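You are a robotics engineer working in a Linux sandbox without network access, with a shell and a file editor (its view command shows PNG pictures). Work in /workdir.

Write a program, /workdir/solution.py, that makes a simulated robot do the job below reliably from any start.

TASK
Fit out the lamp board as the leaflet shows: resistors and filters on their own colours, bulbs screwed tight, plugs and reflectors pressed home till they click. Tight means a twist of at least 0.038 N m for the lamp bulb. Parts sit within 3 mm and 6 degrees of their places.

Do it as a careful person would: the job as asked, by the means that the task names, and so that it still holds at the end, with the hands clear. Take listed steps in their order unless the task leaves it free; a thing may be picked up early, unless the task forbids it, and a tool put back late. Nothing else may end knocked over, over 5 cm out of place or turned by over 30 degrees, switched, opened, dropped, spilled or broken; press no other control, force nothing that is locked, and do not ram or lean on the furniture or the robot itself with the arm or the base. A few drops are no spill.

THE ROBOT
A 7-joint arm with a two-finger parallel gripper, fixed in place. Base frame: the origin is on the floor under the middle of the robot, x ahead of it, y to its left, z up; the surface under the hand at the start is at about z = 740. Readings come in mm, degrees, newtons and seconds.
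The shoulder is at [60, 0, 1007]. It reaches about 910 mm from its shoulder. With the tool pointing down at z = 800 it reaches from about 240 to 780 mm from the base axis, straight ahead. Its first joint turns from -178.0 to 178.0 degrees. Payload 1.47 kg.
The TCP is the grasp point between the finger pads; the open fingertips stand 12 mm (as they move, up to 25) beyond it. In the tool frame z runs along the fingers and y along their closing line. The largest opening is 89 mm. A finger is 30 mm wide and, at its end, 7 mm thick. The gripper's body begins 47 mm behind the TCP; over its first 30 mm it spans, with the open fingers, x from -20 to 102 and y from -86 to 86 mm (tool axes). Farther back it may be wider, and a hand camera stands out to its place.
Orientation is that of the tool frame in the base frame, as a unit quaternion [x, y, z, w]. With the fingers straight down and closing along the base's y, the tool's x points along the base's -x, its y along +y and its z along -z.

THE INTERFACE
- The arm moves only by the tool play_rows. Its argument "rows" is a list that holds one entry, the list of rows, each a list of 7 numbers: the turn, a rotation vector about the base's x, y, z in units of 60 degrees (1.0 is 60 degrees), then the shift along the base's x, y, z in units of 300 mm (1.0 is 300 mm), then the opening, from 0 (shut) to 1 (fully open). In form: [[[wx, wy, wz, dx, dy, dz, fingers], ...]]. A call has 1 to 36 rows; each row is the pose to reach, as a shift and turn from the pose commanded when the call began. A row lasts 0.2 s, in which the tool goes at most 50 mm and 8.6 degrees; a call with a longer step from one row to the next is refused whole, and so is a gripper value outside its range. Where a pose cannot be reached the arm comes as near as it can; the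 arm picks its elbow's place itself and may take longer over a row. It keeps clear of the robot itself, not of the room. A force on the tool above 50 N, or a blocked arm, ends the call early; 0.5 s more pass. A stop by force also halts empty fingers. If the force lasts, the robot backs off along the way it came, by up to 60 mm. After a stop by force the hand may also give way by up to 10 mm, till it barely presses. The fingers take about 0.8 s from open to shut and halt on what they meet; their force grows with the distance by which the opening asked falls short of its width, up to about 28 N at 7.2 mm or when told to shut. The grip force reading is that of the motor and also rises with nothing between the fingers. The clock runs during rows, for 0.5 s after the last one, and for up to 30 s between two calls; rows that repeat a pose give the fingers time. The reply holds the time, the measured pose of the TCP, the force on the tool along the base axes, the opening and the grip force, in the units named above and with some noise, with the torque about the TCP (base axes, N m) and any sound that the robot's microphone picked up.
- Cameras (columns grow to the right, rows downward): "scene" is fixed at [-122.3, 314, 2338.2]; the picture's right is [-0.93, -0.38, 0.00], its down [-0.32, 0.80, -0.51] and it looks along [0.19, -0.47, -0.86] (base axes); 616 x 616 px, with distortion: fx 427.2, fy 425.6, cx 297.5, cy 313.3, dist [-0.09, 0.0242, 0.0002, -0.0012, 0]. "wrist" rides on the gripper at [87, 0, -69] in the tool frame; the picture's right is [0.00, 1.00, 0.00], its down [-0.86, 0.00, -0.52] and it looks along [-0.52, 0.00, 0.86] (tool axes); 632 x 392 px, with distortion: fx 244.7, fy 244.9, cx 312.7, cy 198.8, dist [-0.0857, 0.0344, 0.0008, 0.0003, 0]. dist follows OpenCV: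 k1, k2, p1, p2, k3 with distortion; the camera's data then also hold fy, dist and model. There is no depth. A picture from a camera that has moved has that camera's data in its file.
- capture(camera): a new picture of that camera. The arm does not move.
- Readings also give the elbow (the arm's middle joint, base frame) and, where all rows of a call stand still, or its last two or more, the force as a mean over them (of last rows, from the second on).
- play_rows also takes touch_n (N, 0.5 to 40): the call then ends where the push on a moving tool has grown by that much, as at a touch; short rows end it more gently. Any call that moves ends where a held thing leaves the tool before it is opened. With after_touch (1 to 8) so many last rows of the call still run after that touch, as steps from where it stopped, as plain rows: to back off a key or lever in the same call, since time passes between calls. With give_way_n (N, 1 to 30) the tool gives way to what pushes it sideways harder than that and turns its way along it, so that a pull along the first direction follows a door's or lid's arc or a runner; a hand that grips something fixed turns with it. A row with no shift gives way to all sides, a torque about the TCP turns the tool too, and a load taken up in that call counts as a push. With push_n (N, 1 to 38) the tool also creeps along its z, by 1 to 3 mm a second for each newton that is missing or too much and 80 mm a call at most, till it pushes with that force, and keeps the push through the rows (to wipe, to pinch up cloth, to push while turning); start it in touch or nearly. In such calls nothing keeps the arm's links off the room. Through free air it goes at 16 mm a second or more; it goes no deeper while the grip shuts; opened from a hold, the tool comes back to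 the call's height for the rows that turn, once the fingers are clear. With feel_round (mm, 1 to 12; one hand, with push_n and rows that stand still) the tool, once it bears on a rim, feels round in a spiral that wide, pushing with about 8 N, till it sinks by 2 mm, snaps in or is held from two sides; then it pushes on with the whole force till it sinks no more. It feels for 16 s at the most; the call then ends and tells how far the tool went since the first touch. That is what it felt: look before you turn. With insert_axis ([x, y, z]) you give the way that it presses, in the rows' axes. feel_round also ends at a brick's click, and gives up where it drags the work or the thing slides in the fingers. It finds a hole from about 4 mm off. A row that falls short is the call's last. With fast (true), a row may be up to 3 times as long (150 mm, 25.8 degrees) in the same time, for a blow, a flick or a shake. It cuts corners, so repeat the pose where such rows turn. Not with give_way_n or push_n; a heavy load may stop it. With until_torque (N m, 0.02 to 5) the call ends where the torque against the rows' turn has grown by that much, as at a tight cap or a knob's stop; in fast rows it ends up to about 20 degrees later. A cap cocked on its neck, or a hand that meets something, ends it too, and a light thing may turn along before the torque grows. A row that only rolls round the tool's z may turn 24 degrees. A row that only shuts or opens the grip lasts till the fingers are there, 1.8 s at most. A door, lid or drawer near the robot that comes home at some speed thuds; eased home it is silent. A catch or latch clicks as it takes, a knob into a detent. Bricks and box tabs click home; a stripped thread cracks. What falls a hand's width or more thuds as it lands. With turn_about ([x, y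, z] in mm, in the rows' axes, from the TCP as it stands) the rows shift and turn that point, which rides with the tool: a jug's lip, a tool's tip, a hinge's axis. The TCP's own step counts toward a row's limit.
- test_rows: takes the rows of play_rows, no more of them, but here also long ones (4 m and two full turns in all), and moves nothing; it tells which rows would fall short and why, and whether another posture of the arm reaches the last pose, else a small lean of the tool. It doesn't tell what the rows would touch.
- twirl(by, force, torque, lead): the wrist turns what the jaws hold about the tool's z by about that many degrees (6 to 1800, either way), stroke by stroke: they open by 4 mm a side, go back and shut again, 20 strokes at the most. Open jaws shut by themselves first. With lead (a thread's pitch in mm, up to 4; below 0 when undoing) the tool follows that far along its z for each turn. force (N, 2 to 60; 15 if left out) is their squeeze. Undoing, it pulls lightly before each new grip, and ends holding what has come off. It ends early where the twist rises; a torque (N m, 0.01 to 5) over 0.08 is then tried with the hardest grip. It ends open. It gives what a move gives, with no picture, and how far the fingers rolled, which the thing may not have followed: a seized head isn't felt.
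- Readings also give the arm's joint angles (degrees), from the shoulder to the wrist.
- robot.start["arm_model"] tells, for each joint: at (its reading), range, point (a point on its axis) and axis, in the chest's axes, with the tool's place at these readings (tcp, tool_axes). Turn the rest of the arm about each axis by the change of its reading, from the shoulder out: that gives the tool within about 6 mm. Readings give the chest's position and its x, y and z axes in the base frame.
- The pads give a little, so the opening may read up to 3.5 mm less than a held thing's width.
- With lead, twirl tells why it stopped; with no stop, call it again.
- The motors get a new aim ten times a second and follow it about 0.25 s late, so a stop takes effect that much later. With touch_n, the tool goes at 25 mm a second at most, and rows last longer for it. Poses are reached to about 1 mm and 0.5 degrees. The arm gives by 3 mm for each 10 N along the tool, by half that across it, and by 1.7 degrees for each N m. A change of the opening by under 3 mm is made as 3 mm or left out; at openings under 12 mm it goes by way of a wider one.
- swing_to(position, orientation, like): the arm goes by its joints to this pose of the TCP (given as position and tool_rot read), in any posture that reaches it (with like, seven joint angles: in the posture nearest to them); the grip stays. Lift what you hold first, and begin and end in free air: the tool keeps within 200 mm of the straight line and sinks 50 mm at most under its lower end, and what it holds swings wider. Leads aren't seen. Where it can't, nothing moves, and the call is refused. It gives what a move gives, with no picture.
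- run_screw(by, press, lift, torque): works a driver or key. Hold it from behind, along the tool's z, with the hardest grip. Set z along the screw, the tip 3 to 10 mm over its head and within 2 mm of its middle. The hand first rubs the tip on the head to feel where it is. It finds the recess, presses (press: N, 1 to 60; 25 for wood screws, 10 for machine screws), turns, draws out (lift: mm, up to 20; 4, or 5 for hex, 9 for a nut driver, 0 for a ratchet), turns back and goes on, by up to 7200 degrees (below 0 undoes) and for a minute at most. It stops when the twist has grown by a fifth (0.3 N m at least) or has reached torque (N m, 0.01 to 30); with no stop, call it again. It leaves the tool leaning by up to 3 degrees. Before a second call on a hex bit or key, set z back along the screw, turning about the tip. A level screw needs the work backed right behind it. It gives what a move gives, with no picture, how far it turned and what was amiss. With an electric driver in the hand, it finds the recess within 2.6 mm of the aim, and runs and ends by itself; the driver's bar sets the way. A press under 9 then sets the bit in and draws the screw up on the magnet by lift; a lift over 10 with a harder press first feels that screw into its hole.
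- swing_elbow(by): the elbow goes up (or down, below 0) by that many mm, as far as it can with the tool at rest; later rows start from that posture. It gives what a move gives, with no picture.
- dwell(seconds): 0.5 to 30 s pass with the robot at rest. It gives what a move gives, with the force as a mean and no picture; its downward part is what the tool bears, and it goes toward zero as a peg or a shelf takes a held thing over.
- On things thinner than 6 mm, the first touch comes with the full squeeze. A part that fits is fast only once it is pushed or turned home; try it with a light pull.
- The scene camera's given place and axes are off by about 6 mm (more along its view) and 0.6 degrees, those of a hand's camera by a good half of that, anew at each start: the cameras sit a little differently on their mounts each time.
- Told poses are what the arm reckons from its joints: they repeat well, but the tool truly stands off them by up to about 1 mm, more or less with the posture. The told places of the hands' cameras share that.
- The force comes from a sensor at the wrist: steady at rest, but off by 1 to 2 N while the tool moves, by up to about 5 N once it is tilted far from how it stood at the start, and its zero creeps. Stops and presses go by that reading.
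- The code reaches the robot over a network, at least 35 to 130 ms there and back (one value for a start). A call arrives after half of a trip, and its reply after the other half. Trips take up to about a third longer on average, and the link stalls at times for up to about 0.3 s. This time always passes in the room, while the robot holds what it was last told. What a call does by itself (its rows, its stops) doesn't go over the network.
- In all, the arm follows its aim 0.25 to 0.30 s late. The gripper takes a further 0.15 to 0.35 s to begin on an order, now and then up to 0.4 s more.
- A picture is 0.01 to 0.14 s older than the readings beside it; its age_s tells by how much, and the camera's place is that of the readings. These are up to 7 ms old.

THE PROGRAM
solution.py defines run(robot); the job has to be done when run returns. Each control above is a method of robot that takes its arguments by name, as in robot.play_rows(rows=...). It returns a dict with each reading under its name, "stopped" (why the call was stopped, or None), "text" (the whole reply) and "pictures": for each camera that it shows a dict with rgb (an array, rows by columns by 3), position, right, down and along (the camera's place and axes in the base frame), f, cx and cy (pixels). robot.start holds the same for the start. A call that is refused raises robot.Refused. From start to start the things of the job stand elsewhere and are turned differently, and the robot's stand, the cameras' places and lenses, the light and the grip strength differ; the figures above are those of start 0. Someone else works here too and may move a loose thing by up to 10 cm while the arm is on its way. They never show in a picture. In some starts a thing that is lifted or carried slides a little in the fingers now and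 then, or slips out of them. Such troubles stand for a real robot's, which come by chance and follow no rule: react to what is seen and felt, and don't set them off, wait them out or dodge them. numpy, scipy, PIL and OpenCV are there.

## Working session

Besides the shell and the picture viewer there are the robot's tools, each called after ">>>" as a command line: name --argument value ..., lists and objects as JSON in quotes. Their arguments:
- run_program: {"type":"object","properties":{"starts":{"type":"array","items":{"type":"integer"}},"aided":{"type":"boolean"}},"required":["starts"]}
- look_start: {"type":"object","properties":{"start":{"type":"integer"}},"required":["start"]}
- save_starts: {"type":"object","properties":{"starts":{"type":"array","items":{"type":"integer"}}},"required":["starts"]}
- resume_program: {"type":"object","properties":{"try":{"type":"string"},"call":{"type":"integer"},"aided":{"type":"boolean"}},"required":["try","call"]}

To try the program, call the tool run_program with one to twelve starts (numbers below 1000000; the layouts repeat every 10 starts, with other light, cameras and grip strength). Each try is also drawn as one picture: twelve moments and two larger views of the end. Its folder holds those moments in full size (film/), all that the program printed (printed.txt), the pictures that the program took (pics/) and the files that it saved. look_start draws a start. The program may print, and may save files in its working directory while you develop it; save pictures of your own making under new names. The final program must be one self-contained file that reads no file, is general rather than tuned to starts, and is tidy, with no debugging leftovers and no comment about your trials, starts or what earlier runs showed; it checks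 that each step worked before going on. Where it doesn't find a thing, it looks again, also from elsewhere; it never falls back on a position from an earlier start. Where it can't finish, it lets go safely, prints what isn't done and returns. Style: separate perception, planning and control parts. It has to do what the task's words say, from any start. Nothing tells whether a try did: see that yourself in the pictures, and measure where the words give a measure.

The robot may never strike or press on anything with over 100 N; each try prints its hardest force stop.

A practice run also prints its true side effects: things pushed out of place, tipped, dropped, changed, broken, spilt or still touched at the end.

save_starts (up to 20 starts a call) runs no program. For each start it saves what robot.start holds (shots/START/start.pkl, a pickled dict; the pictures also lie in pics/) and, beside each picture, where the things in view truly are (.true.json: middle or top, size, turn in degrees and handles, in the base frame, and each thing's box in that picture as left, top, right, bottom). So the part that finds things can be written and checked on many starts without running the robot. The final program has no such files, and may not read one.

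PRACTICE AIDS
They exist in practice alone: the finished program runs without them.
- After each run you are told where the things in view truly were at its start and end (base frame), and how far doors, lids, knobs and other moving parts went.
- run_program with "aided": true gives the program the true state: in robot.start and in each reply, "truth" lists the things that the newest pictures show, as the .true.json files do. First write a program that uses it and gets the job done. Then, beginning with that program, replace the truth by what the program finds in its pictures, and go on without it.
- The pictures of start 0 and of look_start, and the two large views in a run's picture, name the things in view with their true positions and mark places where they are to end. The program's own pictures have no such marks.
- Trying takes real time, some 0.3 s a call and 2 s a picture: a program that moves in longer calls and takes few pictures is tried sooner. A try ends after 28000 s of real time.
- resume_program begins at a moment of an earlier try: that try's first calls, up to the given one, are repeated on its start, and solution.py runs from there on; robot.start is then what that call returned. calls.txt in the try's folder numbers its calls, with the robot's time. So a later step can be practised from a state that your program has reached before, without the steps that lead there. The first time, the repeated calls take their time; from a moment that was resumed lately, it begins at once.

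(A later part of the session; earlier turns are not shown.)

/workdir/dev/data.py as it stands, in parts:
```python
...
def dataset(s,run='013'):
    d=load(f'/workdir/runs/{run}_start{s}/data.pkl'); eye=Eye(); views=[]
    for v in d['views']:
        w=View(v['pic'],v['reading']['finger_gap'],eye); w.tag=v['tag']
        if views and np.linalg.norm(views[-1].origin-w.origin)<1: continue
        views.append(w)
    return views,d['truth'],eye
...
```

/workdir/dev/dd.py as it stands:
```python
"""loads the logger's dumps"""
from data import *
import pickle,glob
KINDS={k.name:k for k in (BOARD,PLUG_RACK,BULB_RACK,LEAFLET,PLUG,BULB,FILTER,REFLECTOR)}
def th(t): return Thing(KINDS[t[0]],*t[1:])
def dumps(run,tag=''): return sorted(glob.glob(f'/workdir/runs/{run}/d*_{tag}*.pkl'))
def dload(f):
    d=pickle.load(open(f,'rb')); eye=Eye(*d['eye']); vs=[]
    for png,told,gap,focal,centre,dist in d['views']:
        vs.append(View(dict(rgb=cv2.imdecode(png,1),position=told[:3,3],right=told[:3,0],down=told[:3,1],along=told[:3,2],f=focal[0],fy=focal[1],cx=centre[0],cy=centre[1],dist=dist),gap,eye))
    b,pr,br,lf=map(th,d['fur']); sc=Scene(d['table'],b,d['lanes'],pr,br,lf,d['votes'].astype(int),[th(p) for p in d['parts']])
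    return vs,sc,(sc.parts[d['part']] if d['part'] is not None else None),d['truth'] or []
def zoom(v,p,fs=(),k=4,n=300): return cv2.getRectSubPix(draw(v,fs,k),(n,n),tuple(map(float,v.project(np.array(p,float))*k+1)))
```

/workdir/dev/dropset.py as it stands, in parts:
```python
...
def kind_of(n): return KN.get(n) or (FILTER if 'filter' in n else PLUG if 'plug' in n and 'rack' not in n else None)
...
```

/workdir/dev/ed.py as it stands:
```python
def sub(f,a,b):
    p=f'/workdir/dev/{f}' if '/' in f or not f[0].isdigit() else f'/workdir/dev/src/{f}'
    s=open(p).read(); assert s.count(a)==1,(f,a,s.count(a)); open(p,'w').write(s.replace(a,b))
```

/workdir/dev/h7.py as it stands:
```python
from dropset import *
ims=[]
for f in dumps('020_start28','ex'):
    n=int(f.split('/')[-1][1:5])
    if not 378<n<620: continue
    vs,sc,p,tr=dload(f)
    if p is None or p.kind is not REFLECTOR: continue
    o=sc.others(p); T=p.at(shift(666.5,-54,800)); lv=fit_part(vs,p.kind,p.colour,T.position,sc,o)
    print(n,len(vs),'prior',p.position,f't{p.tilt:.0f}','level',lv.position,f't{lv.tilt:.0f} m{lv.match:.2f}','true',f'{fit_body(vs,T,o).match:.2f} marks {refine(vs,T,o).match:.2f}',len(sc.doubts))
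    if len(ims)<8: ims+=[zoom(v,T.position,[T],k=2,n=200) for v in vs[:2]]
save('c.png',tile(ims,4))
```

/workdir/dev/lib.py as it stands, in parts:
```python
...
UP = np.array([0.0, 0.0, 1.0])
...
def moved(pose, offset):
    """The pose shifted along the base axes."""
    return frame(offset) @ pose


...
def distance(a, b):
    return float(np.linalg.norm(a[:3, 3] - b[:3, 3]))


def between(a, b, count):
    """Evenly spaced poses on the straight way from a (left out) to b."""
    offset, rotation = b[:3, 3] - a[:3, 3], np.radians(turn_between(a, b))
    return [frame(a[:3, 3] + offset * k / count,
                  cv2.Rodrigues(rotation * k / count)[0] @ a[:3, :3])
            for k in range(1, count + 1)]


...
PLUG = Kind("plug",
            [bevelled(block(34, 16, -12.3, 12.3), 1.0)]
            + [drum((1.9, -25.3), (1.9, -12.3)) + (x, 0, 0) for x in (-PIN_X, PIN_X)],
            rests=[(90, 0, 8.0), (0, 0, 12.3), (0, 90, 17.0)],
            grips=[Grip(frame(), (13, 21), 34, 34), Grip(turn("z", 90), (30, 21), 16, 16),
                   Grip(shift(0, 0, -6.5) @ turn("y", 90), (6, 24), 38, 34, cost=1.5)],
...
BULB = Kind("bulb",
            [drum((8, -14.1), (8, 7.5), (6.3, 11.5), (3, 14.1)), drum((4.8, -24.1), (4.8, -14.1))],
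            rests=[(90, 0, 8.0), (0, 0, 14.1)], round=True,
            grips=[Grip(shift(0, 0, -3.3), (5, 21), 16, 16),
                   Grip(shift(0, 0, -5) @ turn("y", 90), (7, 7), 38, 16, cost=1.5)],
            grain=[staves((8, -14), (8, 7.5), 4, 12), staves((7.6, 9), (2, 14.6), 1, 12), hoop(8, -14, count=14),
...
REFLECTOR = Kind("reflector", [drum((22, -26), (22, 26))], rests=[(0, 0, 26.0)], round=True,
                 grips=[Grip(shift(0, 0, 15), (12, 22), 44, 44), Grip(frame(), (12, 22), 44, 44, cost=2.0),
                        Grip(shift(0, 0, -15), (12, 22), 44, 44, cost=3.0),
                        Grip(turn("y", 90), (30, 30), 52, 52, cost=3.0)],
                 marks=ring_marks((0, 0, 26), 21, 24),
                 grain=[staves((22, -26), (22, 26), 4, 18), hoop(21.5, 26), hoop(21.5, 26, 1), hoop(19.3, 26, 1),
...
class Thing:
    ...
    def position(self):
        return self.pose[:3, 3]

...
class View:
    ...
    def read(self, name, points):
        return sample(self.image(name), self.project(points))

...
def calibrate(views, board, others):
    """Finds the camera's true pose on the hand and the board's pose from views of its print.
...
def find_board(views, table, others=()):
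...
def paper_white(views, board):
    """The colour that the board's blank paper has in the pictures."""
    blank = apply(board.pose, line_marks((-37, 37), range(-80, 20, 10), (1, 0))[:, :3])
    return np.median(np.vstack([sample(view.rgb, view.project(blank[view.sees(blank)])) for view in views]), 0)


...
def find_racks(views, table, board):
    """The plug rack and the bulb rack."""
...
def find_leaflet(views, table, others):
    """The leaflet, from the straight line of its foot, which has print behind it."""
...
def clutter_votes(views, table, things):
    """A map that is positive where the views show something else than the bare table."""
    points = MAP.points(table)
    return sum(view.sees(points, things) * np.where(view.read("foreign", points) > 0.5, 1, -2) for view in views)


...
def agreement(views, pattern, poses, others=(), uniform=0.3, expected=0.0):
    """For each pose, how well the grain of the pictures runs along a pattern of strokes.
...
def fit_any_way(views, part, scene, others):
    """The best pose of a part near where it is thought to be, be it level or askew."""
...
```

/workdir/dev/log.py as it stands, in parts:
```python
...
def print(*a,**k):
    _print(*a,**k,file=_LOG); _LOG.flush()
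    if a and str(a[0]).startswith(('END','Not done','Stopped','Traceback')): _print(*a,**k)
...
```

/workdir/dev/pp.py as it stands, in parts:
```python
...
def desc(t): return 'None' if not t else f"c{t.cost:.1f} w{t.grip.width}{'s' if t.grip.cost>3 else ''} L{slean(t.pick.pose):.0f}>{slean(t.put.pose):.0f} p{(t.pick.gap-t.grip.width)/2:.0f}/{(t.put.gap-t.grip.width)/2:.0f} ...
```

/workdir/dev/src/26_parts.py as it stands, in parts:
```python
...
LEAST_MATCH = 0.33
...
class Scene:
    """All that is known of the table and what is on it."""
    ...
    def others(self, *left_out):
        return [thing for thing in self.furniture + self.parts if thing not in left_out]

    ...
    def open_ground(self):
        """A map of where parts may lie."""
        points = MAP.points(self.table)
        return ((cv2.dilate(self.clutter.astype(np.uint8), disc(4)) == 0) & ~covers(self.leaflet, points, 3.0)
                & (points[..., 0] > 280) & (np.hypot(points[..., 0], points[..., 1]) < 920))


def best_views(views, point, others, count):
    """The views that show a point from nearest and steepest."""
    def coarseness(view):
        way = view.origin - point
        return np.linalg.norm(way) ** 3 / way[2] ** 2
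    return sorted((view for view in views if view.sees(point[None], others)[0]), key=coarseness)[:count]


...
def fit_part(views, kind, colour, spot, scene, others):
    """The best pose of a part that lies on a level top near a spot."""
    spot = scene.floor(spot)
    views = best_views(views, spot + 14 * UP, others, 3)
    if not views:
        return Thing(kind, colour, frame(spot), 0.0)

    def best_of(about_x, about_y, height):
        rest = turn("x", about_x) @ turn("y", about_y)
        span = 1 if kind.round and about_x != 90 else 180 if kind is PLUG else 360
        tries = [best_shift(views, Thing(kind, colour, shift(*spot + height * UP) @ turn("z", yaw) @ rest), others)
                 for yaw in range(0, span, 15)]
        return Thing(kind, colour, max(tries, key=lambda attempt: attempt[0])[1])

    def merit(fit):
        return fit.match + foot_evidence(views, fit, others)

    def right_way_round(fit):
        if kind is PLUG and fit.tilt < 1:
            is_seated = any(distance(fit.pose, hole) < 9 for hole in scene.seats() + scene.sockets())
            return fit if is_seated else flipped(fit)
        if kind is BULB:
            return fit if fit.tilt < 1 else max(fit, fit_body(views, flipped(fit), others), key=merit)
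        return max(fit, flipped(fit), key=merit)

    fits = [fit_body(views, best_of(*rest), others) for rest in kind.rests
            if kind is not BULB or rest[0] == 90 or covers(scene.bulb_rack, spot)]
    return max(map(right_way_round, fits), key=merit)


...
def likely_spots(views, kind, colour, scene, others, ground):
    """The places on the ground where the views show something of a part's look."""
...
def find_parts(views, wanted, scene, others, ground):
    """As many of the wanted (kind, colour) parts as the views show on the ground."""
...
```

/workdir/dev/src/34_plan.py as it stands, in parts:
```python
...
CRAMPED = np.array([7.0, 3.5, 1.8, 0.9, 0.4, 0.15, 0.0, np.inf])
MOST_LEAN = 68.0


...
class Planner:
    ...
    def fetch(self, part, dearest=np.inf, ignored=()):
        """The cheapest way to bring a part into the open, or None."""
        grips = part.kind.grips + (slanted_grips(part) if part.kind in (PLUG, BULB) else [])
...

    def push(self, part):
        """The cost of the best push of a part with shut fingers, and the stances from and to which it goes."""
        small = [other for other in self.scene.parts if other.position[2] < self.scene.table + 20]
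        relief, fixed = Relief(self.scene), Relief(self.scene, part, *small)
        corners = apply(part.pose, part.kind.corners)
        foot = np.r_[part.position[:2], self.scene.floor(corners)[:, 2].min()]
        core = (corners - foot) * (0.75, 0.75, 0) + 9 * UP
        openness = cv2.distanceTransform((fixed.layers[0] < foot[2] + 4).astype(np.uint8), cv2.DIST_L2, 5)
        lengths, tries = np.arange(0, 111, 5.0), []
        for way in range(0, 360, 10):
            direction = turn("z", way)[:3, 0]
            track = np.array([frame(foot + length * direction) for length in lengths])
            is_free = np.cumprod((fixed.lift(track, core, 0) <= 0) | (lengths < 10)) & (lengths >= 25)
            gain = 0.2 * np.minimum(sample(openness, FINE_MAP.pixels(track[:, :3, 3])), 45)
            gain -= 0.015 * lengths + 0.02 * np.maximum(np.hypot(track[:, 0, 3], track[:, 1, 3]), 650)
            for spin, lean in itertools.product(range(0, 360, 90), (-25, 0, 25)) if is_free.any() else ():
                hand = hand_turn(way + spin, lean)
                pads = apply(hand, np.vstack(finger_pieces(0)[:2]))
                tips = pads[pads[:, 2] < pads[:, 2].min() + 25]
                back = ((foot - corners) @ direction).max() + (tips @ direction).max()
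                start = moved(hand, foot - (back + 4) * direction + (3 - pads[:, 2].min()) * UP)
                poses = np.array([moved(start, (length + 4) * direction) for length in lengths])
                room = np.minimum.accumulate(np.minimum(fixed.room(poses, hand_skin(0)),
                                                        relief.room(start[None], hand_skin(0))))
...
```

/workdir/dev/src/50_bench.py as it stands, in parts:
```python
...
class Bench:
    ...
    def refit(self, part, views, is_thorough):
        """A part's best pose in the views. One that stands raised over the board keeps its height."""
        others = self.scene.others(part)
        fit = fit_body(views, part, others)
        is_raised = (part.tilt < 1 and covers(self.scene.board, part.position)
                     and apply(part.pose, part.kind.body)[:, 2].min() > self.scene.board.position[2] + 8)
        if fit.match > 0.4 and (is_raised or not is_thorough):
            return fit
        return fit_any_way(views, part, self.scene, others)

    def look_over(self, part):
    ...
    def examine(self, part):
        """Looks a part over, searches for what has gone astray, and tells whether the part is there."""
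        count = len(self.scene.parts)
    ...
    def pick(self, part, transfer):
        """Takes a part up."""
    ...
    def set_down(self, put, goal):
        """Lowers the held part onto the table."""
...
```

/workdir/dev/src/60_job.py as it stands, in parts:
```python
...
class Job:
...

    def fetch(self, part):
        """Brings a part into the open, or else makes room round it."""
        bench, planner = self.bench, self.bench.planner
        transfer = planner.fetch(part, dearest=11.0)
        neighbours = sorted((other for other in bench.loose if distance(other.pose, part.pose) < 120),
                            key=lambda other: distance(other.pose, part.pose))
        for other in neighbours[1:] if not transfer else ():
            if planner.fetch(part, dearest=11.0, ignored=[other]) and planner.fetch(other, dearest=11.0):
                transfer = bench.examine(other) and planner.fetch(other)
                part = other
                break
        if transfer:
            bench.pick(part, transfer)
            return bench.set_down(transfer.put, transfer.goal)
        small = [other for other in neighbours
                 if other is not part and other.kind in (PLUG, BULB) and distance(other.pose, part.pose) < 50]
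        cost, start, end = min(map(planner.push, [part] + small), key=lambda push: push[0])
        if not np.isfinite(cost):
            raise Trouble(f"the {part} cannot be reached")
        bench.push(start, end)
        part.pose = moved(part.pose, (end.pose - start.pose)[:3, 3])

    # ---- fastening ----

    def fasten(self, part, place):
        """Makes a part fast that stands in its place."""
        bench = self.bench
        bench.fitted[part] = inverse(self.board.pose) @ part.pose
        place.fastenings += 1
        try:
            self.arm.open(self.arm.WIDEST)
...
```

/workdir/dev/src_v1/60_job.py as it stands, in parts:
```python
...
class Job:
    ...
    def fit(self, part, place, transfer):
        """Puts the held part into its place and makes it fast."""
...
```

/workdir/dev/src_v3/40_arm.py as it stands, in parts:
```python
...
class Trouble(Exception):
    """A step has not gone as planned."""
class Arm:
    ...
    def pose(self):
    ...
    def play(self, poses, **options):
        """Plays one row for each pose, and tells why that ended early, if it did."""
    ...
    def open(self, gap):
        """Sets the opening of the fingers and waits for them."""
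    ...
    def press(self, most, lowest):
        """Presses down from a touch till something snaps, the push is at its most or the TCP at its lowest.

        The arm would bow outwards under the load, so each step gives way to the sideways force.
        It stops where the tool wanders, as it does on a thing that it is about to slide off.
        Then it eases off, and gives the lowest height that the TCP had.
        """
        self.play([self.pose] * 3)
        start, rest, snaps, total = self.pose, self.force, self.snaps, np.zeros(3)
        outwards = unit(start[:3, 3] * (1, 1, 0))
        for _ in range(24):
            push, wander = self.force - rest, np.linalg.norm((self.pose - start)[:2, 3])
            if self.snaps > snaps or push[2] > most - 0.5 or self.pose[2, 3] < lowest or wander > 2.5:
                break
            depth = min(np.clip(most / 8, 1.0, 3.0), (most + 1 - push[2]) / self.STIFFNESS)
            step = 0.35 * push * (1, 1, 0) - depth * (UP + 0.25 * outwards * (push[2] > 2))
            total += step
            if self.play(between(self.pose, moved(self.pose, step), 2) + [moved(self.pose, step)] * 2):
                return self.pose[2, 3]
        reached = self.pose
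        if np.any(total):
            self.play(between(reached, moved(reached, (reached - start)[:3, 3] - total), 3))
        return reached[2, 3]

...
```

```bash
cd /workdir/dev; cat src/20_view.py src/22_fit.py
```

```text
# ======================================================================================
# Perception: pictures
# ======================================================================================

@dataclass
class Eye:
    """What has been learnt about the wrist camera."""

    correction: np.ndarray = field(default_factory=frame)     # from its told to its true pose
    white: np.ndarray = field(default_factory=lambda: np.full(3, 200.0))


def disc(radius):
    return cv2.getStructuringElement(cv2.MORPH_ELLIPSE, (2 * radius + 1, 2 * radius + 1))


def sample(image, pixels):
    """The image at an array of pixel positions of any shape."""
    flat = np.asarray(pixels, np.float32).reshape(-1, 2)
    rows = np.resize(flat, (len(flat) // 1000 + 1, 1000, 2))
    values = cv2.remap(image, rows, None, cv2.INTER_LINEAR, borderMode=cv2.BORDER_REPLICATE)
    return values.reshape(-1, *image.shape[2:])[:len(flat)].reshape(pixels.shape[:-1] + image.shape[2:])


def fill_hull(image, pixels, value):
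    hull = cv2.convexHull(np.round(np.clip(pixels, -3000, 3000)).astype(np.int32))
    cv2.fillConvexPoly(image, hull, value)


def in_sight(origin, points, things):
    """Which of the points no thing hides from an eye at the origin."""
    middles = np.vstack([apply(thing.pose, thing.kind.boxes[0]) for thing in things]) - origin
    halves = np.vstack([thing.kind.boxes[1] for thing in things])
    axes = np.array([thing.pose[:3, :3] for thing in things for _ in thing.kind.pieces])
    rays = points - origin
    grazing = np.sqrt(np.maximum(np.sum(middles ** 2 - halves ** 2, axis=1), 0))
    ray, box = np.nonzero(unit(rays) @ middles.T > grazing)
    way = np.einsum("ki,kij->kj", rays[ray], axes[box]) + 1e-9
    middle = np.einsum("ki,kij->kj", middles, axes)[box] / way
    half = np.abs(halves[box] / way)
    enter, leave = (middle - half).max(1), (middle + half).min(1)
    return np.bincount(ray[(enter < leave) & (enter < 0.99)], minlength=len(rays)) == 0


class View:
    """One wrist picture and the place that it was taken from."""

    def __init__(self, picture, gap, eye):
        axes = np.array([picture["right"], picture["down"], picture["along"]], float).T
        self.told = frame(picture["position"], Rotation.from_matrix(axes).as_matrix())
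        self.rgb, self.gap, self.eye = picture["rgb"], gap, eye
        self.focal = np.array([picture["f"], picture.get("fy", picture["f"])])
        self.centre = np.array([picture["cx"], picture["cy"]])
        self.distortion = picture.get("dist", np.zeros(5))
        self.develop()

    def develop(self):
        """Works out all that depends on what is known of the camera."""
        self.pose = self.told @ self.eye.correction
        self.colours = cv2.GaussianBlur(self.rgb.astype(np.float32), (0, 0), 0.6)
        self.colours /= self.eye.white.astype(np.float32)
        self.images = {}
        covered = np.zeros(self.rgb.shape[:2], np.uint8)
        for piece in finger_pieces(self.gap):
            fill_hull(covered, self.project(apply(self.told @ inverse(CAMERA_MOUNT), piece)), 1)
        covered[[0, -1]] = covered[:, [0, -1]] = covered[-22:] = 1
        self.open = 1 - cv2.dilate(covered, disc(4)).astype(np.float32)

    @property
    def origin(self):
        return self.pose[:3, 3]

    def project(self, points):
        local = (points - self.origin) @ self.pose[:3, :3]
        depth = np.maximum(local[..., 2], 1.0)
        x, y = np.clip(local[..., 0] / depth, -3, 3), np.clip(local[..., 1] / depth, -3, 3)
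        k1, k2, p1, p2, k3 = self.distortion
        r = x * x + y * y
        gain = 1 + r * (k1 + r * (k2 + r * k3))
        return self.centre + self.focal * np.stack([x * gain + 2 * p1 * x * y + p2 * (r + 2 * x * x),
                                                    y * gain + 2 * p2 * x * y + p1 * (r + 2 * y * y)], -1)

    def image(self, name):
        """One of the images that likeness() makes."""
        if name not in self.images:
            self.images[name] = likeness(self.colours, name)
        return self.images[name]

    def read(self, name, points):
        return sample(self.image(name), self.project(points))

    def sees(self, points, things=()):
        """Which of the points are in the picture and hidden by neither the hand nor the things."""
        seen = sample(self.open, self.project(points)) > 0.5
        if things:
            seen[seen] = in_sight(self.origin, points[seen], things)
        return seen

    def sees_plainly(self, points, things):
        """Like sees(), but leaves out what lies against the board's print, holders or dark sides."""
        seen = self.sees(points, things)
        for board in (thing for thing in things if thing.kind is BOARD):
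            start, ends = apply(inverse(board.pose), self.origin), apply(inverse(board.pose), points)
            top, foot = (start + (ends - start) * (level - start[2]) / (ends - start)[..., 2:] for level in (0, -32))
            on_top, on_foot = (np.all(np.abs(spots[..., :2]) < BOARD.body.max(0)[:2] + margin, axis=-1)
                               for spots, margin in ((top, -1), (foot, 2)))
            seen &= ~np.where(on_top, is_printed(top), on_foot)
        return seen

    def outline(self, corners, count):
        """Points on the silhouette of a convex piece, and the outward directions there."""
        loop = corners[cv2.convexHull(self.project(corners).astype(np.float32), returnPoints=False)[:, 0]]
        edges = np.roll(loop, -1, 0) - loop
        normals = np.cross(edges, unit(loop - self.origin))
        lengths = np.linalg.norm(normals, axis=1) + 1e-9
        ends = np.cumsum(lengths)
        steps = (np.arange(count) + 0.5) * ends[-1] / count
        index = np.searchsorted(ends, steps)
        points = loop[index] + edges[index] * (1 - (ends[index] - steps) / lengths[index])[:, None]
        normals = unit(normals[index])
        return points, normals * np.sign(np.sum(normals * (points - corners.mean(0))))


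def grain_of(colours):
    """For each pixel, the cosine and sine of twice the angle across the grain, scaled by its clearness."""
    shades = cv2.GaussianBlur(np.sqrt(colours), (0, 0), 0.6)
    across, down = cv2.Sobel(shades, -1, 1, 0), cv2.Sobel(shades, -1, 0, 1)
    grain = cv2.GaussianBlur(np.dstack([(across ** 2 - down ** 2).sum(2), 2 * (across * down).sum(2)]), (0, 0), 0.8)
    strength = np.linalg.norm(grain, axis=2)
    return grain / (cv2.dilate(strength, disc(2)) + 6 * np.median(strength) + 1e-6)[..., None]


def likeness(colours, name):
    """An image that is higher on the named colour than around it, by about 1 or more.

    The name "foreign" marks all that has not the colour of the table.
    """
    if name == "grain":
        return grain_of(colours)
    red, green, blue = cv2.split(colours)
    darkest, brightest = cv2.min(cv2.min(red, green), blue), cv2.max(cv2.max(red, green), blue)
    if name == "red":
        return np.clip((red - green - 0.8 * np.abs(green - blue)) / (0.1 + 0.2 * red), 0, 1.3)
    if name == "green":
        return np.clip((green - cv2.max(red, blue)) / (0.05 + 0.16 * green), 0, 1.3)
    if name == "blue":
        return np.clip((blue - cv2.max(red, green)) / (0.07 + 0.2 * blue), 0, 1.3)
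    if name == "black":
        return np.clip((0.62 - brightest - 2 * np.maximum(blue - red - 0.04, 0)) / 0.25, -0.3, 1.4)
    if name == "wood":
        return np.clip((green - blue) / (0.02 + 0.2 * green), 0, 1.2) * (red < 1.5 * green) * (red > green)
    if name == "white":
        return darkest / 0.08
    if name == "colours":
        return colours
    if name == "bright line":
        return np.minimum(cv2.morphologyEx(darkest, cv2.MORPH_TOPHAT, disc(4)) / 0.2, 1)
    if name == "dark line":
        return np.minimum(cv2.morphologyEx(darkest, cv2.MORPH_BLACKHAT, disc(5)) / 0.3, 1)
    red, green, blue = cv2.split(cv2.GaussianBlur(colours, (0, 0), 2.0))
    grey = (green < 0.64) & (blue > 0.985 * green)
    return (grey | (np.abs(red / green - 1.015) > 0.075) | (blue > 1.04 * green)).astype(np.float32)


# ======================================================================================
# Perception: fitting a thing's pose to pictures
# ======================================================================================

ON_LEVEL = [0, 1, 5]        # the shifts and the turn that keep a thing on its level


def outline_sightings(view, thing, others, reach):
    """Where the picture shows the thing's silhouette.

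    Gives the points that should show, the normals of the planes in which the camera sees them,
    how far off these planes they are seen, and how clearly (0 to 1).
    """
    points, normals = view.outline(apply(thing.pose, thing.kind.body), 48)
    shown = view.sees_plainly(points + 2 * normals, others) & view.sees(points - 2 * normals, others)
    points, normals = points[shown], normals[shown]
    steps = np.linspace(-reach, reach, 21)
    lines = points[:, None] + normals[:, None] * steps[:, None]

    def fall(name, width):
        inner, outer = view.read(name, np.array([lines - width * normals[:, None], lines + width * normals[:, None]]))
        return inner - outer

    contrast = np.clip(fall(thing.colour, 1.8), 0, 1)
    sharpness = np.linalg.norm(fall("colours", 0.6), axis=-1) * contrast
    weights = np.maximum(sharpness - 0.6 * sharpness.max(1, keepdims=True, initial=0), 0) + 1e-9
    weights /= weights.sum(1, keepdims=True)
    return points, normals, weights @ steps, np.minimum(np.sum(weights * contrast, 1) / 0.6, 1)


def mark_sightings(view, thing, others, reach):
    """Where the picture shows the lines on the thing; gives the same as outline_sightings."""
    points = apply(thing.pose, thing.kind.marks[:, :3])
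    across = thing.kind.marks[:, 3:] @ thing.pose[:3, :3].T
    reach += 3.5
    shown = view.sees(points + reach * across, others) & view.sees(points - reach * across, others)
    points, across = points[shown], across[shown]
    steps = np.linspace(-reach, reach, 41)
    profiles = view.read("white", points[:, None] + across[:, None] * steps[:, None])
    profiles *= 1 if thing.kind is REFLECTOR else -1
    ground = np.maximum(profiles[:, :14].min(1), profiles[:, -14:].min(1))[:, None]
    if thing.kind is not REFLECTOR:
        ground = np.maximum(profiles[:, :3].mean(1), profiles[:, -3:].mean(1))[:, None]
    peaks = (profiles - ground).max(1, keepdims=True, initial=1e-6)
    weights = np.maximum(profiles - ground - 0.25 * peaks, 0) + 1e-9
    normals = unit(np.cross(np.cross(across, thing.pose[:3, 2]), points - view.origin))
    offsets = weights @ steps / weights.sum(1) * np.sum(normals * across, 1)
    return points, normals, offsets, np.clip(peaks[:, 0] / 1.2 - 0.3, 0, 1)


def sightings(views, thing, others, reach, find=None):
    find = find or (outline_sightings if thing.kind.marks is None else mark_sightings)
    return [np.concatenate(column) for column in zip(*(find(view, thing, others, reach) for view in views))]


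def leverage(points, normals, centre):
    """How far the points move along their normals for each shift, and each turn about centre."""
    return np.hstack([normals, np.radians(np.cross(points - centre, normals))])


def robust_solution(matrix, offsets, clearness, scale):
    """The damped least-squares step that makes up the offsets, with outliers weighted down."""
    step = np.zeros(matrix.shape[1])
    for _ in range(5):
        weighted = matrix.T * clearness / (1 + ((offsets - matrix @ step) / scale) ** 2)
        step = np.linalg.solve(weighted @ matrix + 0.03 * np.eye(len(step)), weighted @ offsets)
    return step


def nudged(pose, step):
    """The pose after a shift along and a turn about the base axes through its own origin."""
    return frame(pose[:3, 3] + step[:3], twist(step)[:3, :3] @ pose[:3, :3])


def refine(views, thing, others, reaches=(4.5, 3.0, 2.2), find=None):
    """A copy of the thing with its pose fitted to the views, and its match set."""
    fitted = thing.at(thing.pose)
    for reach in reaches:
        points, normals, offsets, clearness = sightings(views, fitted, others, reach, find)
        step = np.zeros(6)
        step[ON_LEVEL] = robust_solution(leverage(points, normals, fitted.position)[:, ON_LEVEL],
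                                        offsets, clearness, reach / 3)
        fitted.pose = nudged(fitted.pose, step)
    _, _, offsets, clearness = sightings(views, fitted, others, 2.5, find)
    fitted.match = float(np.sum(clearness * np.exp(-(offsets / 1.6) ** 2)) / max(len(offsets) + 4, 24))
    return fitted


def calibrate(views, board, others):
    """Finds the camera's true pose on the hand and the board's pose from views of its print.

    The board's height is taken as it is given.
    """
    eye = views[0].eye
    for reach in (4.5, 4.5, 3.0, 2.0, 2.0):
        rows, offsets, clearness = [], [], []
        for view in views:
            points, normals, offset, clear = mark_sightings(view, board, others, reach)
            rows.append(np.hstack([leverage(points, normals, board.position)[:, ON_LEVEL],
                                   -leverage(points, normals, view.origin) @ np.kron(np.eye(2), view.pose[:3, :3])]))
            offsets.append(offset)
            clearness.append(clear)
        step = robust_solution(np.vstack(rows), np.concatenate(offsets), np.concatenate(clearness), reach / 4)
        board.pose = nudged(board.pose, np.array([step[0], step[1], 0, 0, 0, step[2]]))
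        eye.correction = eye.correction @ twist(step[3:])
        for view in views:
            view.develop()
```

```bash
cd /workdir/dev; cat > /tmp/e1.py <<'EOF'
from ed import sub
sub('40_arm.py','''            if self.play(between(self.pose, moved(self.pose, step), 2) + [moved(self.pose, step)] * 2):
                return self.pose[2, 3]
''','''            stopped = self.play(between(self.pose, moved(self.pose, step), 2) + [moved(self.pose, step)] * 2)
            if stopped and "left the tool" not in stopped:
                return self.pose[2, 3]
''')
sub('26_parts.py','''    views = best_views(views, spot + 14 * UP, others, 3)
''','''    views = best_views(views, spot + (50 if kind is REFLECTOR else 14) * UP, others, 3)
''')
sub('26_parts.py','''points[..., 1]) < 920))''','''points[..., 1]) < 950))''')
sub('50_bench.py','''        return fit_any_way(views, part, self.scene, others)
''','''        best = fit_any_way(views, part, self.scene, others)
        return fit if fit.match > 0.4 and best.match < LEAST_MATCH else best
''')
sub('34_plan.py','''    def push(self, part):
''','''    def blocker(self, part, neighbours, dearest):
        """The neighbour to fetch first, if clearing a few of them away is cheaper than fetching the part as it lies."""
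        movable, first = [other for other in neighbours if self.fetch(other, DEAREST_FETCH)], None
        for count in (1, 2, 3):
            for group in itertools.combinations(neighbours, count):
                ready = [other for other in group if other in movable]
                transfer = ready and self.fetch(part, min(dearest - CLEARING * count, DEAREST_FETCH), group)
                if transfer:
                    first, dearest = ready[0], transfer.cost + CLEARING * count
        return first

    def push(self, part):
''')
sub('34_plan.py','''MOST_LEAN = 68.0
''','''DEAREST_FETCH, CLEARING = 11.0, 3.0     # the cost beyond which a grasp is a last resort; that of moving a neighbour
MOST_LEAN = 68.0
''')
sub('34_plan.py','range(0, 360, 90), (-25, 0, 25))','range(0, 360, 90), (-45, -25, 0, 25, 45))')
s=open('src/60_job.py').read()
a=s.index('    def fetch(self, part):'); b=s.index('    # ---- fastening ----')
s=s[:a]+'''    def fetch(self, part):
        """Brings a part into the open, or else makes room round it."""
        bench, planner = self.bench, self.bench.planner
        neighbours = sorted((other for other in bench.loose if 0 < distance(other.pose, part.pose) < 200),
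                            key=lambda other: distance(other.pose, part.pose))
        transfer = planner.fetch(part, DEAREST_FETCH)
        if not transfer or transfer.cost > 9:
            blocker = planner.blocker(part, neighbours[:4], transfer.cost if transfer else np.inf)
            if blocker:
                if not bench.examine(blocker):
                    return
                part, transfer = blocker, planner.fetch(blocker)
        if not transfer:
            small = [other for other in neighbours if other is not part
                     and other.kind in (PLUG, BULB) and distance(other.pose, part.pose) < 50]
            cost, start, end = min(map(planner.push, [part] + small), key=lambda push: push[0])
            if np.isfinite(cost):
                bench.push(start, end)
                part.pose = moved(part.pose, (end.pose - start.pose)[:3, 3])
                return
            transfer = planner.fetch(part)
        if not transfer:
            raise Trouble(f"the {part} cannot be reached")
        bench.pick(part, transfer)
        bench.set_down(transfer.put, transfer.goal)

'''+s[b:]
open('src/60_job.py','w').write(s)
EOF
PYTHONPATH=. python /tmp/e1.py; python build.py; python lint.py; awk 'length>120' src/*.py
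cat > h4.py <<'EOF'
from dropset import *
from pp import K,desc
for f in ['020_start29/d0234_ex','020_start22/d0177_ex','018_start9/d0262_ex']:
    vs,sc,p,tr=dload(f'/workdir/runs/{f}.pkl'); p.pose=fit_any_way(vs,p,sc,sc.others(p)).pose; pl=Planner(K,sc)
    print(f,p.position)
    for _ in range(4):
        near=sorted((o for o in sc.parts if o is not p and distance(o.pose,p.pose)<200),key=lambda o:distance(o.pose,p.pose))
        t0=time.time(); t=pl.fetch(p,11.); b=None
        if not t or t.cost>9: b=pl.blocker(p,near[:4],t.cost if t else np.inf)
        print('  ',desc(t),'blocker',b,b and b.position.round(),b and desc(pl.fetch(b)),f'{time.time()-t0:.1f}s',flush=True)
        if not b: break
        b.pose=pl.fetch(b).goal
EOF
export OMP_NUM_THREADS=1 OPENBLAS_NUM_THREADS=1; python h4.py & python h7.py; wait
```

```text
389 2 prior [666.24 -54.51 799.91] t0 level [666.78 -53.73 798.21] t0 m0.85 true 0.79 marks 0.79 0
397 4 prior [670.15 -72.57 838.85] t37 level [666.64 -54.72 798.21] t0 m0.60 true 0.69 marks 0.69 0
425 2 prior [541.89 117.13 785.36] t95 level [666.5  -54.   772.21] t0 m0.00 true 0.00 marks 0.00 0
434 4 prior [541.89 117.13 785.36] t95 level [666.5  -54.   772.21] t0 m0.00 true 0.00 marks 0.00 0
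439 2 prior [657.16 -66.86 829.22] t46 level [666.74 -54.96 798.21] t0 m0.79 true 0.74 marks 0.74 0
448 4 prior [667.33 -54.75 798.21] t180 level [667.23 -54.47 798.21] t0 m0.59 true 0.63 marks 0.63 0
452 2 prior [623.76 182.45 804.37] t44 level [666.5  -54.   772.21] t0 m0.00 true 0.00 marks 0.00 0
461 4 prior [623.76 182.45 804.37] t44 level [666.49 -58.99 798.21] t0 m0.65 true 0.69 marks 0.69 0
489 2 prior [619.5  114.99 804.86] t42 level [667.01 -55.97 798.21] t0 m0.54 true 0.54 marks 0.54 0
497 4 prior [619.5  114.99 804.86] t42 level [666.21 -57.15 798.21] t0 m0.73 true 0.74 marks 0.74 0
502 2 prior [595.92 175.73 801.22] t22 level [666.5  -54.   772.21] t0 m0.00 true 0.00 marks 0.00 0
510 4 prior [595.92 175.73 801.22] t22 level [667.71 -59.67 798.21] t0 m0.55 true 0.53 marks 0.53 0
515 2 prior [657.61 -66.36 828.76] t45 level [666.98 -53.79 798.21] t0 m0.75 true 0.73 marks 0.70 0
520 2 prior [666.98 -53.79 798.21] t0 level [666.98 -54.82 798.21] t0 m0.87 true 0.84 marks 0.84 0
528 4 prior [666.98 -53.79 798.21] t0 level [667.03 -54.33 798.21] t0 m0.72 true 0.72 marks 0.72 0
556 2 prior [657.19 -67.14 827.92] t46 level [666.87 -53.52 798.21] t0 m0.74 true 0.75 marks 0.71 0
564 4 prior [657.19 -67.14 827.92] t46 level [667.03 -55.01 798.21] t0 m0.57 true 0.68 marks 0.68 0
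569 2 prior [667.17 -53.81 798.21] t0 level [666.69 -53.74 798.21] t0 m0.85 true 0.81 marks 0.81 0
577 4 prior [667.17 -53.81 798.21] t0 level [666.92 -54.3  798.21] t0 m0.77 true 0.65 marks 0.65 0
605 2 prior [657.18 -67.03 827.81] t46 level [666.8  -53.59 798.21] t0 m0.74 true 0.71 marks 0.70 0
613 4 prior [657.18 -67.03 827.81] t46 level [667.   -55.09 798.21] t0 m0.57 true 0.68 marks 0.68 0
618 2 prior [666.99 -53.82 798.21] t0 level [666.59 -53.82 798.21] t0 m0.85 true 0.81 marks 0.81 0
020_start29/d0234_ex [762.03 342.39 747.7 ]
   None blocker white reflector [704. 334. 785.] c0.9 w44 L-10>-10 p6/6 to[385. 180. 768.] z[0. 0. 1.] 41.9s
   None blocker white reflector [705. 263. 785.] c1.0 w44 L-10>-10 p6/6 to[345.  60. 768.] z[0. 0. 1.] 28.5s
   c8.2 w16 L40>40 p2/6 to[385. -60. 750.] z[-0. -1.  0.] blocker None None None 0.4s
020_start22/d0177_ex [791.07 346.35 748.3 ]
   c9.1 w32s L25>25 p4/6 to[385. 180. 750.] z[-0.3  0.9  0. ] blocker None None None 37.3s
018_start9/d0262_ex [765.7  342.74 748.2 ]
   None blocker white reflector [706. 335. 785.] c0.9 w44 L-10>-10 p6/6 to[385. 180. 768.] z[0. 0. 1.] 42.4s
   None blocker white reflector [707. 262. 785.] c1.0 w44 L-10>-10 p6/6 to[345.  60. 768.] z[0. 0. 1.] 27.1s
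   c6.4 w16 L35>35 p3/6 to[385. -60. 750.] z[-0. -1.  0.] blocker None None None 0.4s
```

```bash
cd /workdir/dev; cat data.py; ls; ls ../runs | tr '\n' ' '; ls ../runs/020_start22 | head -80 | tr '\n' ' '
```

```text
import sys,pickle,time; sys.path.insert(0,'/workdir/dev')
import glob
exec(''.join(open(f).read() for f in sorted(glob.glob('/workdir/dev/src/*.py'))))
from cam import load,save,grid as tile
np.set_printoptions(precision=2,suppress=True,linewidth=200)
STARTS=(10,1,2,3,4,5,6,7,8,9)
def dataset(s,run='013'):
    d=load(f'/workdir/runs/{run}_start{s}/data.pkl'); eye=Eye(); views=[]
    for v in d['views']:
        w=View(v['pic'],v['reading']['finger_gap'],eye); w.tag=v['tag']
        if views and np.linalg.norm(views[-1].origin-w.origin)<1: continue
        views.append(w)
    return views,d['truth'],eye
def yaw_of(p): return heading(p[:3,0])
def draw(view,things,scale=1,pieces=True):
    im=cv2.resize(view.rgb,None,fx=scale,fy=scale,interpolation=cv2.INTER_CUBIC)
    for t in things:
        for k,p in enumerate(t.kind.pieces):
            px=(view.project(apply(t.pose,p))+.5)*scale-.5
            cv2.polylines(im,[cv2.convexHull((np.clip(px,-3000,6000)*8).astype(np.int32))],True,(255,0,255) if k==0 else (0,255,255),1,cv2.LINE_AA,3)
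    return im
a.png
anom.sh
b.png
ba3.pkl
ba4.pkl
base.py
board.npy
build.py
c.png
cache.py
cam.py
collect.py
core0.py
data.py
dd.py
dropset.py
e1.py
e2.py
e3.py
ed.py
exp.py
exp8.py
f0.py
f1.py
f2.py
f3.py
f4.py
f5.py
f6.py
g1.py
g2.py
g3.py
g4.py
g5.py
g6.py
g7.py
h1.py
h2.py
h3.py
h4.py
h5.py
h6.py
h7.py
kin.py
lib.py
lint.py
list_truth.py
log.py
o1.txt
o2.txt
p1.py
p2.py
p3.py
p4.py
p5.py
pp.py
q1.py
q2.py
q3.py
q4.py
q5.py
r1.py
r2.pkl
r2.py
r3.py
r4.py
rv.py
s1.py
scenes.pkl
scenes.py
sheet.py
sheet2.py
src
src_v1
src_v2
src_v3
t1.py
t2.py
w_a.png
w_b.png
w_bulb.png
w_filter.png
w_plug.png
w_reflector.png
which.py
002_start1 003_start1 004_start1 005_start1 006_start1 007_start1 008_start1 009_start1 010_start1 011_start1 012_start0 013_start1 013_start10 013_start2 013_start3 013_start4 013_start5 013_start6 013_start7 013_start8 013_start9 014_start2 014_start3 014_start5 015_start1 015_start2 015_start5 016_start0 016_start3 016_start4 016_start6 016_start7 016_start8 016_start9 017_start11 017_start12 017_start14 017_start15 017_start17 017_start19 017_start3 017_start9 018_start0 018_start13 018_start16 018_start9 019_start9 020_start21 020_start22 020_start24 020_start27 020_start28 020_start29 021_start22 022_start22 023_start22 024_start22 calls.txt d0028_bd.pkl d0033_ex.pkl d0052_ex.pkl d0086_bd.pkl d0106_bd.pkl d0112_ex.pkl d0150_bd.pkl d0172_bd.pkl d0177_ex.pkl d0192_bd.pkl d0196_ex.pkl d0210_sv.pkl d0218_bd.pkl d0224_ex.pkl d0232_ex.pkl d0236_ex.pkl d0244_ex.pkl d0248_ex.pkl d0252_ex.pkl d0257_ex.pkl d0273_bd.pkl d0278_ex.pkl d0286_ex.pkl d0300_sv.pkl d0308_bd.pkl d0314_ex.pkl d0325_ex.pkl d0329_ex.pkl d0343_sv.pkl d0351_bd.pkl d0356_ex.pkl d0361_ex.pkl d0369_ex.pkl d0374_ex.pkl d0382_ex.pkl d0395_bd.pkl d0400_ex.pkl d0408_ex.pkl d0413_ex.pkl d0421_ex.pkl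 d0437_bd.pkl d0442_ex.pkl d0451_ex.pkl d0456_ex.pkl d0464_ex.pkl d0478_sv.pkl d0486_bd.pkl d0491_ex.pkl d0496_ex.pkl d0504_ex.pkl d0509_ex.pkl d0514_ex.pkl d0522_ex.pkl d0536_sv.pkl d0544_bd.pkl d0549_ex.pkl d0554_ex.pkl d0562_ex.pkl d0567_ex.pkl d0575_ex.pkl d0589_sv.pkl d0597_bd.pkl d0602_ex.pkl d0607_ex.pkl d0616_ex.pkl d0621_ex.pkl d0632_ex.pkl d0646_sv.pkl d0654_bd.pkl d0694_ex.pkl d0702_ex.pkl d0707_ex.pkl d0715_ex.pkl d0728_bd.pkl d0733_ex.pkl d0738_ex.pkl d0743_ex.pkl d0751_ex.pkl d0764_bd.pkl 
```

```bash
cd /workdir/dev; cat scenes.py; cat collect.py | head -60; cat dropset.py
```

```text
from data import *
import pickle
S=pickle.load(open('/workdir/dev/scenes.pkl','rb'))
KINDS={k.name:k for k in (BOARD,PLUG_RACK,BULB_RACK,LEAFLET,PLUG,BULB,FILTER,REFLECTOR)}
def th(t): return Thing(KINDS[t[0]],*t[1:])
def scene(s):
    d=S[s]; return Scene(740.,th(d['board']),d['lanes'],th(d['pr']),th(d['br']),th(d['lf']),np.where(d['clutter'],1,-2),[th(p) for p in d['parts']])
def topview(s,sc=None,extra=()):
    sc=sc or scene(s); g=Grid(2.0); im=S[s]['mos'].copy()
    cl=cv2.resize(sc.clutter.astype(np.uint8),g.shape[::-1],interpolation=0)
    cv2.drawContours(im,cv2.findContours(cl,cv2.RETR_LIST,1)[0],-1,(255,0,0),1)
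    for t in sc.furniture+sc.parts+[sc.leaflet]:
        for p in t.kind.pieces[:4 if t.kind is not LEAFLET else 1]:
            cv2.polylines(im,[cv2.convexHull(np.round(g.pixels(apply(t.pose,p))).astype(np.int32))],True,(255,0,255),1)
    for p in extra: cv2.polylines(im,[cv2.convexHull(np.round(g.pixels(p)).astype(np.int32))],True,(0,255,255),1)
    im=np.ascontiguousarray(np.transpose(im,(1,0,2))[::-1,::-1][30:380])
    cv2.putText(im,str(s),(5,20),0,.7,(0,0,0),2); return im
if __name__=='__main__':
    save('a.png',tile([topview(s) for s in STARTS[:9]],3)); save('b.png',topview(9))
import pickle
def run(robot):
    k=Kinematics(robot.start); st={'o':robot.start}; views=[]; seen={}
    def swing(T):
        q,ok=k.solve(T)
        if not ok[0]: return False
        try: st['o']=robot.swing_to(position=T[:3,3].tolist(),orientation=Rotation.from_matrix(T[:3,:3]).as_quat().tolist(),like=q[0].tolist())
        except robot.Refused as e: print('refused',e); return False
        if st['o']['stopped']: print('stop',st['o']['stopped'])
        return True
    def snap(tag):
        o=robot.capture(camera='wrist'); r={a:b for a,b in st['o'].items() if a not in('pictures','truth')}
        views.append(dict(tag=tag,pic=o['pictures']['wrist'],reading=r))
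        for t in o['truth']: seen[(t['name'],tuple(np.round(np.array(t['centre'])/15)))]=t
    def cam_pose(cam,yaw,lean):
        T=hand_turn(yaw,lean); T[:3,3]=np.array(cam)-T[:3,:3]@[87,0,-69]; return T
    def aimed(c,yaw,lean,d):
        T=hand_turn(yaw,lean); return cam_pose(np.array(c)-d*(T[:3,:3]@[-.517,0,.856]),yaw,lean)
    swing(shift(450,0,1000)@hand_turn(0))
    for x,y,z,lean in ((470,0,1050,25),(450,-300,1050,25),(660,-330,1020,31),(680,-110,1020,31),(680,110,1020,31),(660,330,1020,31),(450,300,1050,25)):
        print(swing(cam_pose((x,y,z),k.azimuth((x,y)),lean)),end=' '); snap('survey')
    b=[t for t in seen.values() if t['name']=='lamp board'][0]; c=np.array([*b['centre'][:2],772.])
    for yaw in (-135,-45,45,135):
        for lean in (0,10,20):
            if swing(aimed(c,k.azimuth(c)+yaw,lean,220)): snap('board'); break
    parts=sorted([t for t in seen.values() if 'plug'==t['name'][-4:] or t['name']=='lamp bulb'],key=lambda t:-t['centre'][1])
    for i,t in enumerate(parts):
        c=np.array(t['centre'],float); az=k.azimuth(c)
        for s in ((1,-1) if i%2 else (-1,1)):
            for yaw,lean in ((50,12),(45,20),(35,25),(25,31),(15,35)):
                T=aimed(c,az+s*yaw,lean,225); T[:2,3]+=s*25*np.array([-np.sin(np.radians(az)),np.cos(np.radians(az))])
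                if swing(T): snap(('part',t['name'],t['centre'])); break
            else: print('no view',t)
    pickle.dump(dict(views=views,truth=list(seen.values())),open('data.pkl','wb'))
    print(len(parts),len(views))
from dd import *
KN={'lamp bulb':BULB,'reflector tube':REFLECTOR}
def kind_of(n): return KN.get(n) or (FILTER if 'filter' in n else PLUG if 'plug' in n and 'rack' not in n else None)
def cases():
    out=[]
    for s in (11,12,14,15,17):
        al=None
        for f in dumps(f'017_start{s}'):
            if f.endswith('_all.pkl'): al=f; run=True; continue
            if not al or not f.endswith('_ex.pkl'): continue
            d=pickle.load(open(f,'rb'))
            if len(d['views'])!=3: continue
            out.append((al,f))
    return out
if __name__=='__main__':
    rows={}
    for i,(al,f) in enumerate(cases()):
        vs,sc,p,tr=dload(f); t=min((t for t in tr if kind_of(t['name']) is p.kind),key=lambda t:np.linalg.norm(p.position-t['centre']),default=None)
        print(i,f[-20:],p,p.position,t and (t['centre'],t['yaw'],t.get('tilt'),t['foot_top_z'] if 'foot_top_z' in t else ''))
        ims=[zoom(v,p.position,k=2.4,n=200) for v in vs]; cv2.putText(ims[0],f"{i} t{t and t.get('tilt',0)}",(3,16),0,.55,(255,0,255),2)
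        rows.setdefault(p.kind.name,[]).append(np.hstack(ims))
    for k,r in rows.items(): save(f'w_{k}.png',tile(r,3))
```

```bash
cd /workdir/dev; cat > h8.py <<'EOF'
from dropset import *
def show(tag,vs,sc,tr):
    fur=sc.furniture; rest=[p for p in sc.parts if p.kind is not BULB]; o=fur+rest; out=[]
    for spot in likely_spots(vs,BULB,'white',sc,o,sc.open_ground()):
        b=fit_part(vs,BULB,'white',spot,sc,o)
        if b.match<.2: continue
        real=any(kind_of(t['name']) is BULB and np.linalg.norm((b.position-t['centre'])[:2])<14 for t in tr)
        nv=best_views(vs,b.position+7*UP,o,3)
        out.append(f"{'R' if real else 'p'} m{b.match:.2f} g{agreement(nv,BULB.grain,b.pose[None],o)[0]:.2f} d{np.linalg.norm(nv[0].origin-b.position):.0f}")
    print(tag,' | '.join(out),flush=True)
if sys.argv[1]=='a':
  for s in STARTS:
    vs,tr,eye=dataset(s); vs=[v for v in vs if v.tag in('survey','board')]
    board=find_board(vs,740.); eye.white=paper_white(vs,board); calibrate(vs,board,[])
    fur=[board,*find_racks(vs,740.,board)]; lf=find_leaflet(vs,740.,fur)
    sc=Scene(740.,board,COLOURS,*fur[1:],lf,clutter_votes(vs,740.,fur+[lf]))
    sc.parts=find_parts(vs,[k for k in KIT if k[0] is not BULB],sc,fur,sc.open_ground())
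    show(s,vs,sc,tr)
else:
  for f in glob.glob('/workdir/runs/020_start2[29]/d*_sv.pkl')[:10]:
    vs,sc,p,tr=dload(f); sc.parts=[q for q in sc.parts]
    show(f[-25:],vs,sc,[dict(name='lamp bulb',centre=c) for c in ([873,324,748],[767,345,748])])
EOF
export OMP_NUM_THREADS=1 OPENBLAS_NUM_THREADS=1; python h8.py a > o1.txt 2>&1 & python h8.py b; wait; cat o1.txt
```

```text
/020_start22/d0792_sv.pkl R m0.57 g0.18 d345 | p m0.45 g0.08 d259 | p m0.28 g0.07 d299 | p m0.24 g0.03 d296 | p m0.23 g0.06 d277
/020_start22/d0210_sv.pkl R m0.55 g0.18 d346 | p m0.20 g0.00 d296 | p m0.41 g0.08 d259 | p m0.23 g0.04 d276
/020_start22/d2185_sv.pkl R m0.60 g0.18 d345 | p m0.35 g0.04 d283 | p m0.44 g0.07 d259 | p m0.37 g0.04 d263 | p m0.50 g0.02 d303 | p m0.33 g0.05 d265 | p m0.30 g0.04 d359
/020_start22/d1896_sv.pkl R m0.58 g0.19 d346 | p m0.35 g0.04 d263 | p m0.45 g0.07 d259 | p m0.39 g0.07 d303 | p m0.29 g0.05 d264 | p m0.46 g0.01 d301 | p m0.31 g0.05 d284
/020_start22/d0300_sv.pkl R m0.57 g0.18 d345 | p m0.21 g0.05 d290 | p m0.21 g0.03 d297 | p m0.26 g0.06 d281 | p m0.24 g0.04 d261 | p m0.41 g0.07 d259
/020_start22/d1992_sv.pkl R m0.63 g0.18 d345 | p m0.44 g0.07 d260 | p m0.30 g0.04 d277 | p m0.53 g0.02 d302 | p m0.27 g0.04 d265 | p m0.27 g0.00 d303 | p m0.32 g0.09 d264 | p m0.24 g-0.00 d261
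/020_start22/d2042_sv.pkl R m0.62 g0.17 d346 | p m0.46 g0.05 d260 | p m0.33 g0.05 d288 | p m0.48 g0.03 d353 | p m0.35 g0.04 d264 | p m0.32 g0.05 d265
/020_start22/d0343_sv.pkl R m0.60 g0.16 d346 | p m0.21 g0.01 d296 | p m0.43 g0.09 d259 | p m0.28 g0.06 d299
/020_start22/d2393_sv.pkl R m0.63 g0.18 d346 | p m0.44 g0.07 d261 | p m0.38 g0.05 d264 | p m0.33 g0.03 d281 | p m0.32 g0.04 d265 | p m0.34 g0.02 d307 | p m0.47 g0.02 d306 | p m0.52 g0.03 d303
/020_start22/d0536_sv.pkl R m0.56 g0.19 d345 | p m0.28 g0.07 d298 | p m0.22 g0.01 d295 | p m0.44 g0.07 d260 | p m0.23 g0.05 d275
10 R m0.73 g0.28 d223 | R m0.64 g0.23 d314 | R m0.55 g0.19 d308
1 R m0.71 g0.24 d274 | R m0.81 g0.28 d227 | R m0.73 g0.21 d309 | p m0.31 g-0.02 d179
2 R m0.58 g0.21 d337 | R m0.68 g0.19 d323 | R m0.54 g0.22 d305 | p m0.24 g0.05 d183
3 R m0.64 g0.18 d305 | R m0.63 g0.24 d293 | R m0.47 g0.17 d307 | p m0.37 g0.05 d179
4 R m0.69 g0.22 d306 | R m0.48 g0.19 d341 | R m0.43 g0.06 d312 | p m0.24 g0.01 d477 | p m0.29 g0.05 d191
5 R m0.64 g0.24 d296 | R m0.71 g0.22 d308 | R m0.47 g0.12 d341 | p m0.23 g0.03 d339 | p m0.39 g0.01 d300 | p m0.29 g0.04 d184
6 R m0.57 g0.22 d303 | R m0.65 g0.21 d309 | R m0.43 g0.19 d332 | p m0.69 g0.05 d290
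7 R m0.64 g0.22 d315 | R m0.64 g0.22 d275 | R m0.41 g0.18 d328 | p m0.23 g-0.00 d294 | p m0.39 g0.01 d311
8 R m0.61 g0.18 d285 | R m0.62 g0.16 d314 | R m0.62 g0.22 d321 | p m0.22 g0.00 d333 | p m0.24 g0.00 d184
9 R m0.65 g0.21 d314 | R m0.50 g0.19 d295 | R m0.49 g0.07 d334 | p m0.34 g0.05 d299 | p m0.38 g0.04 d184
```

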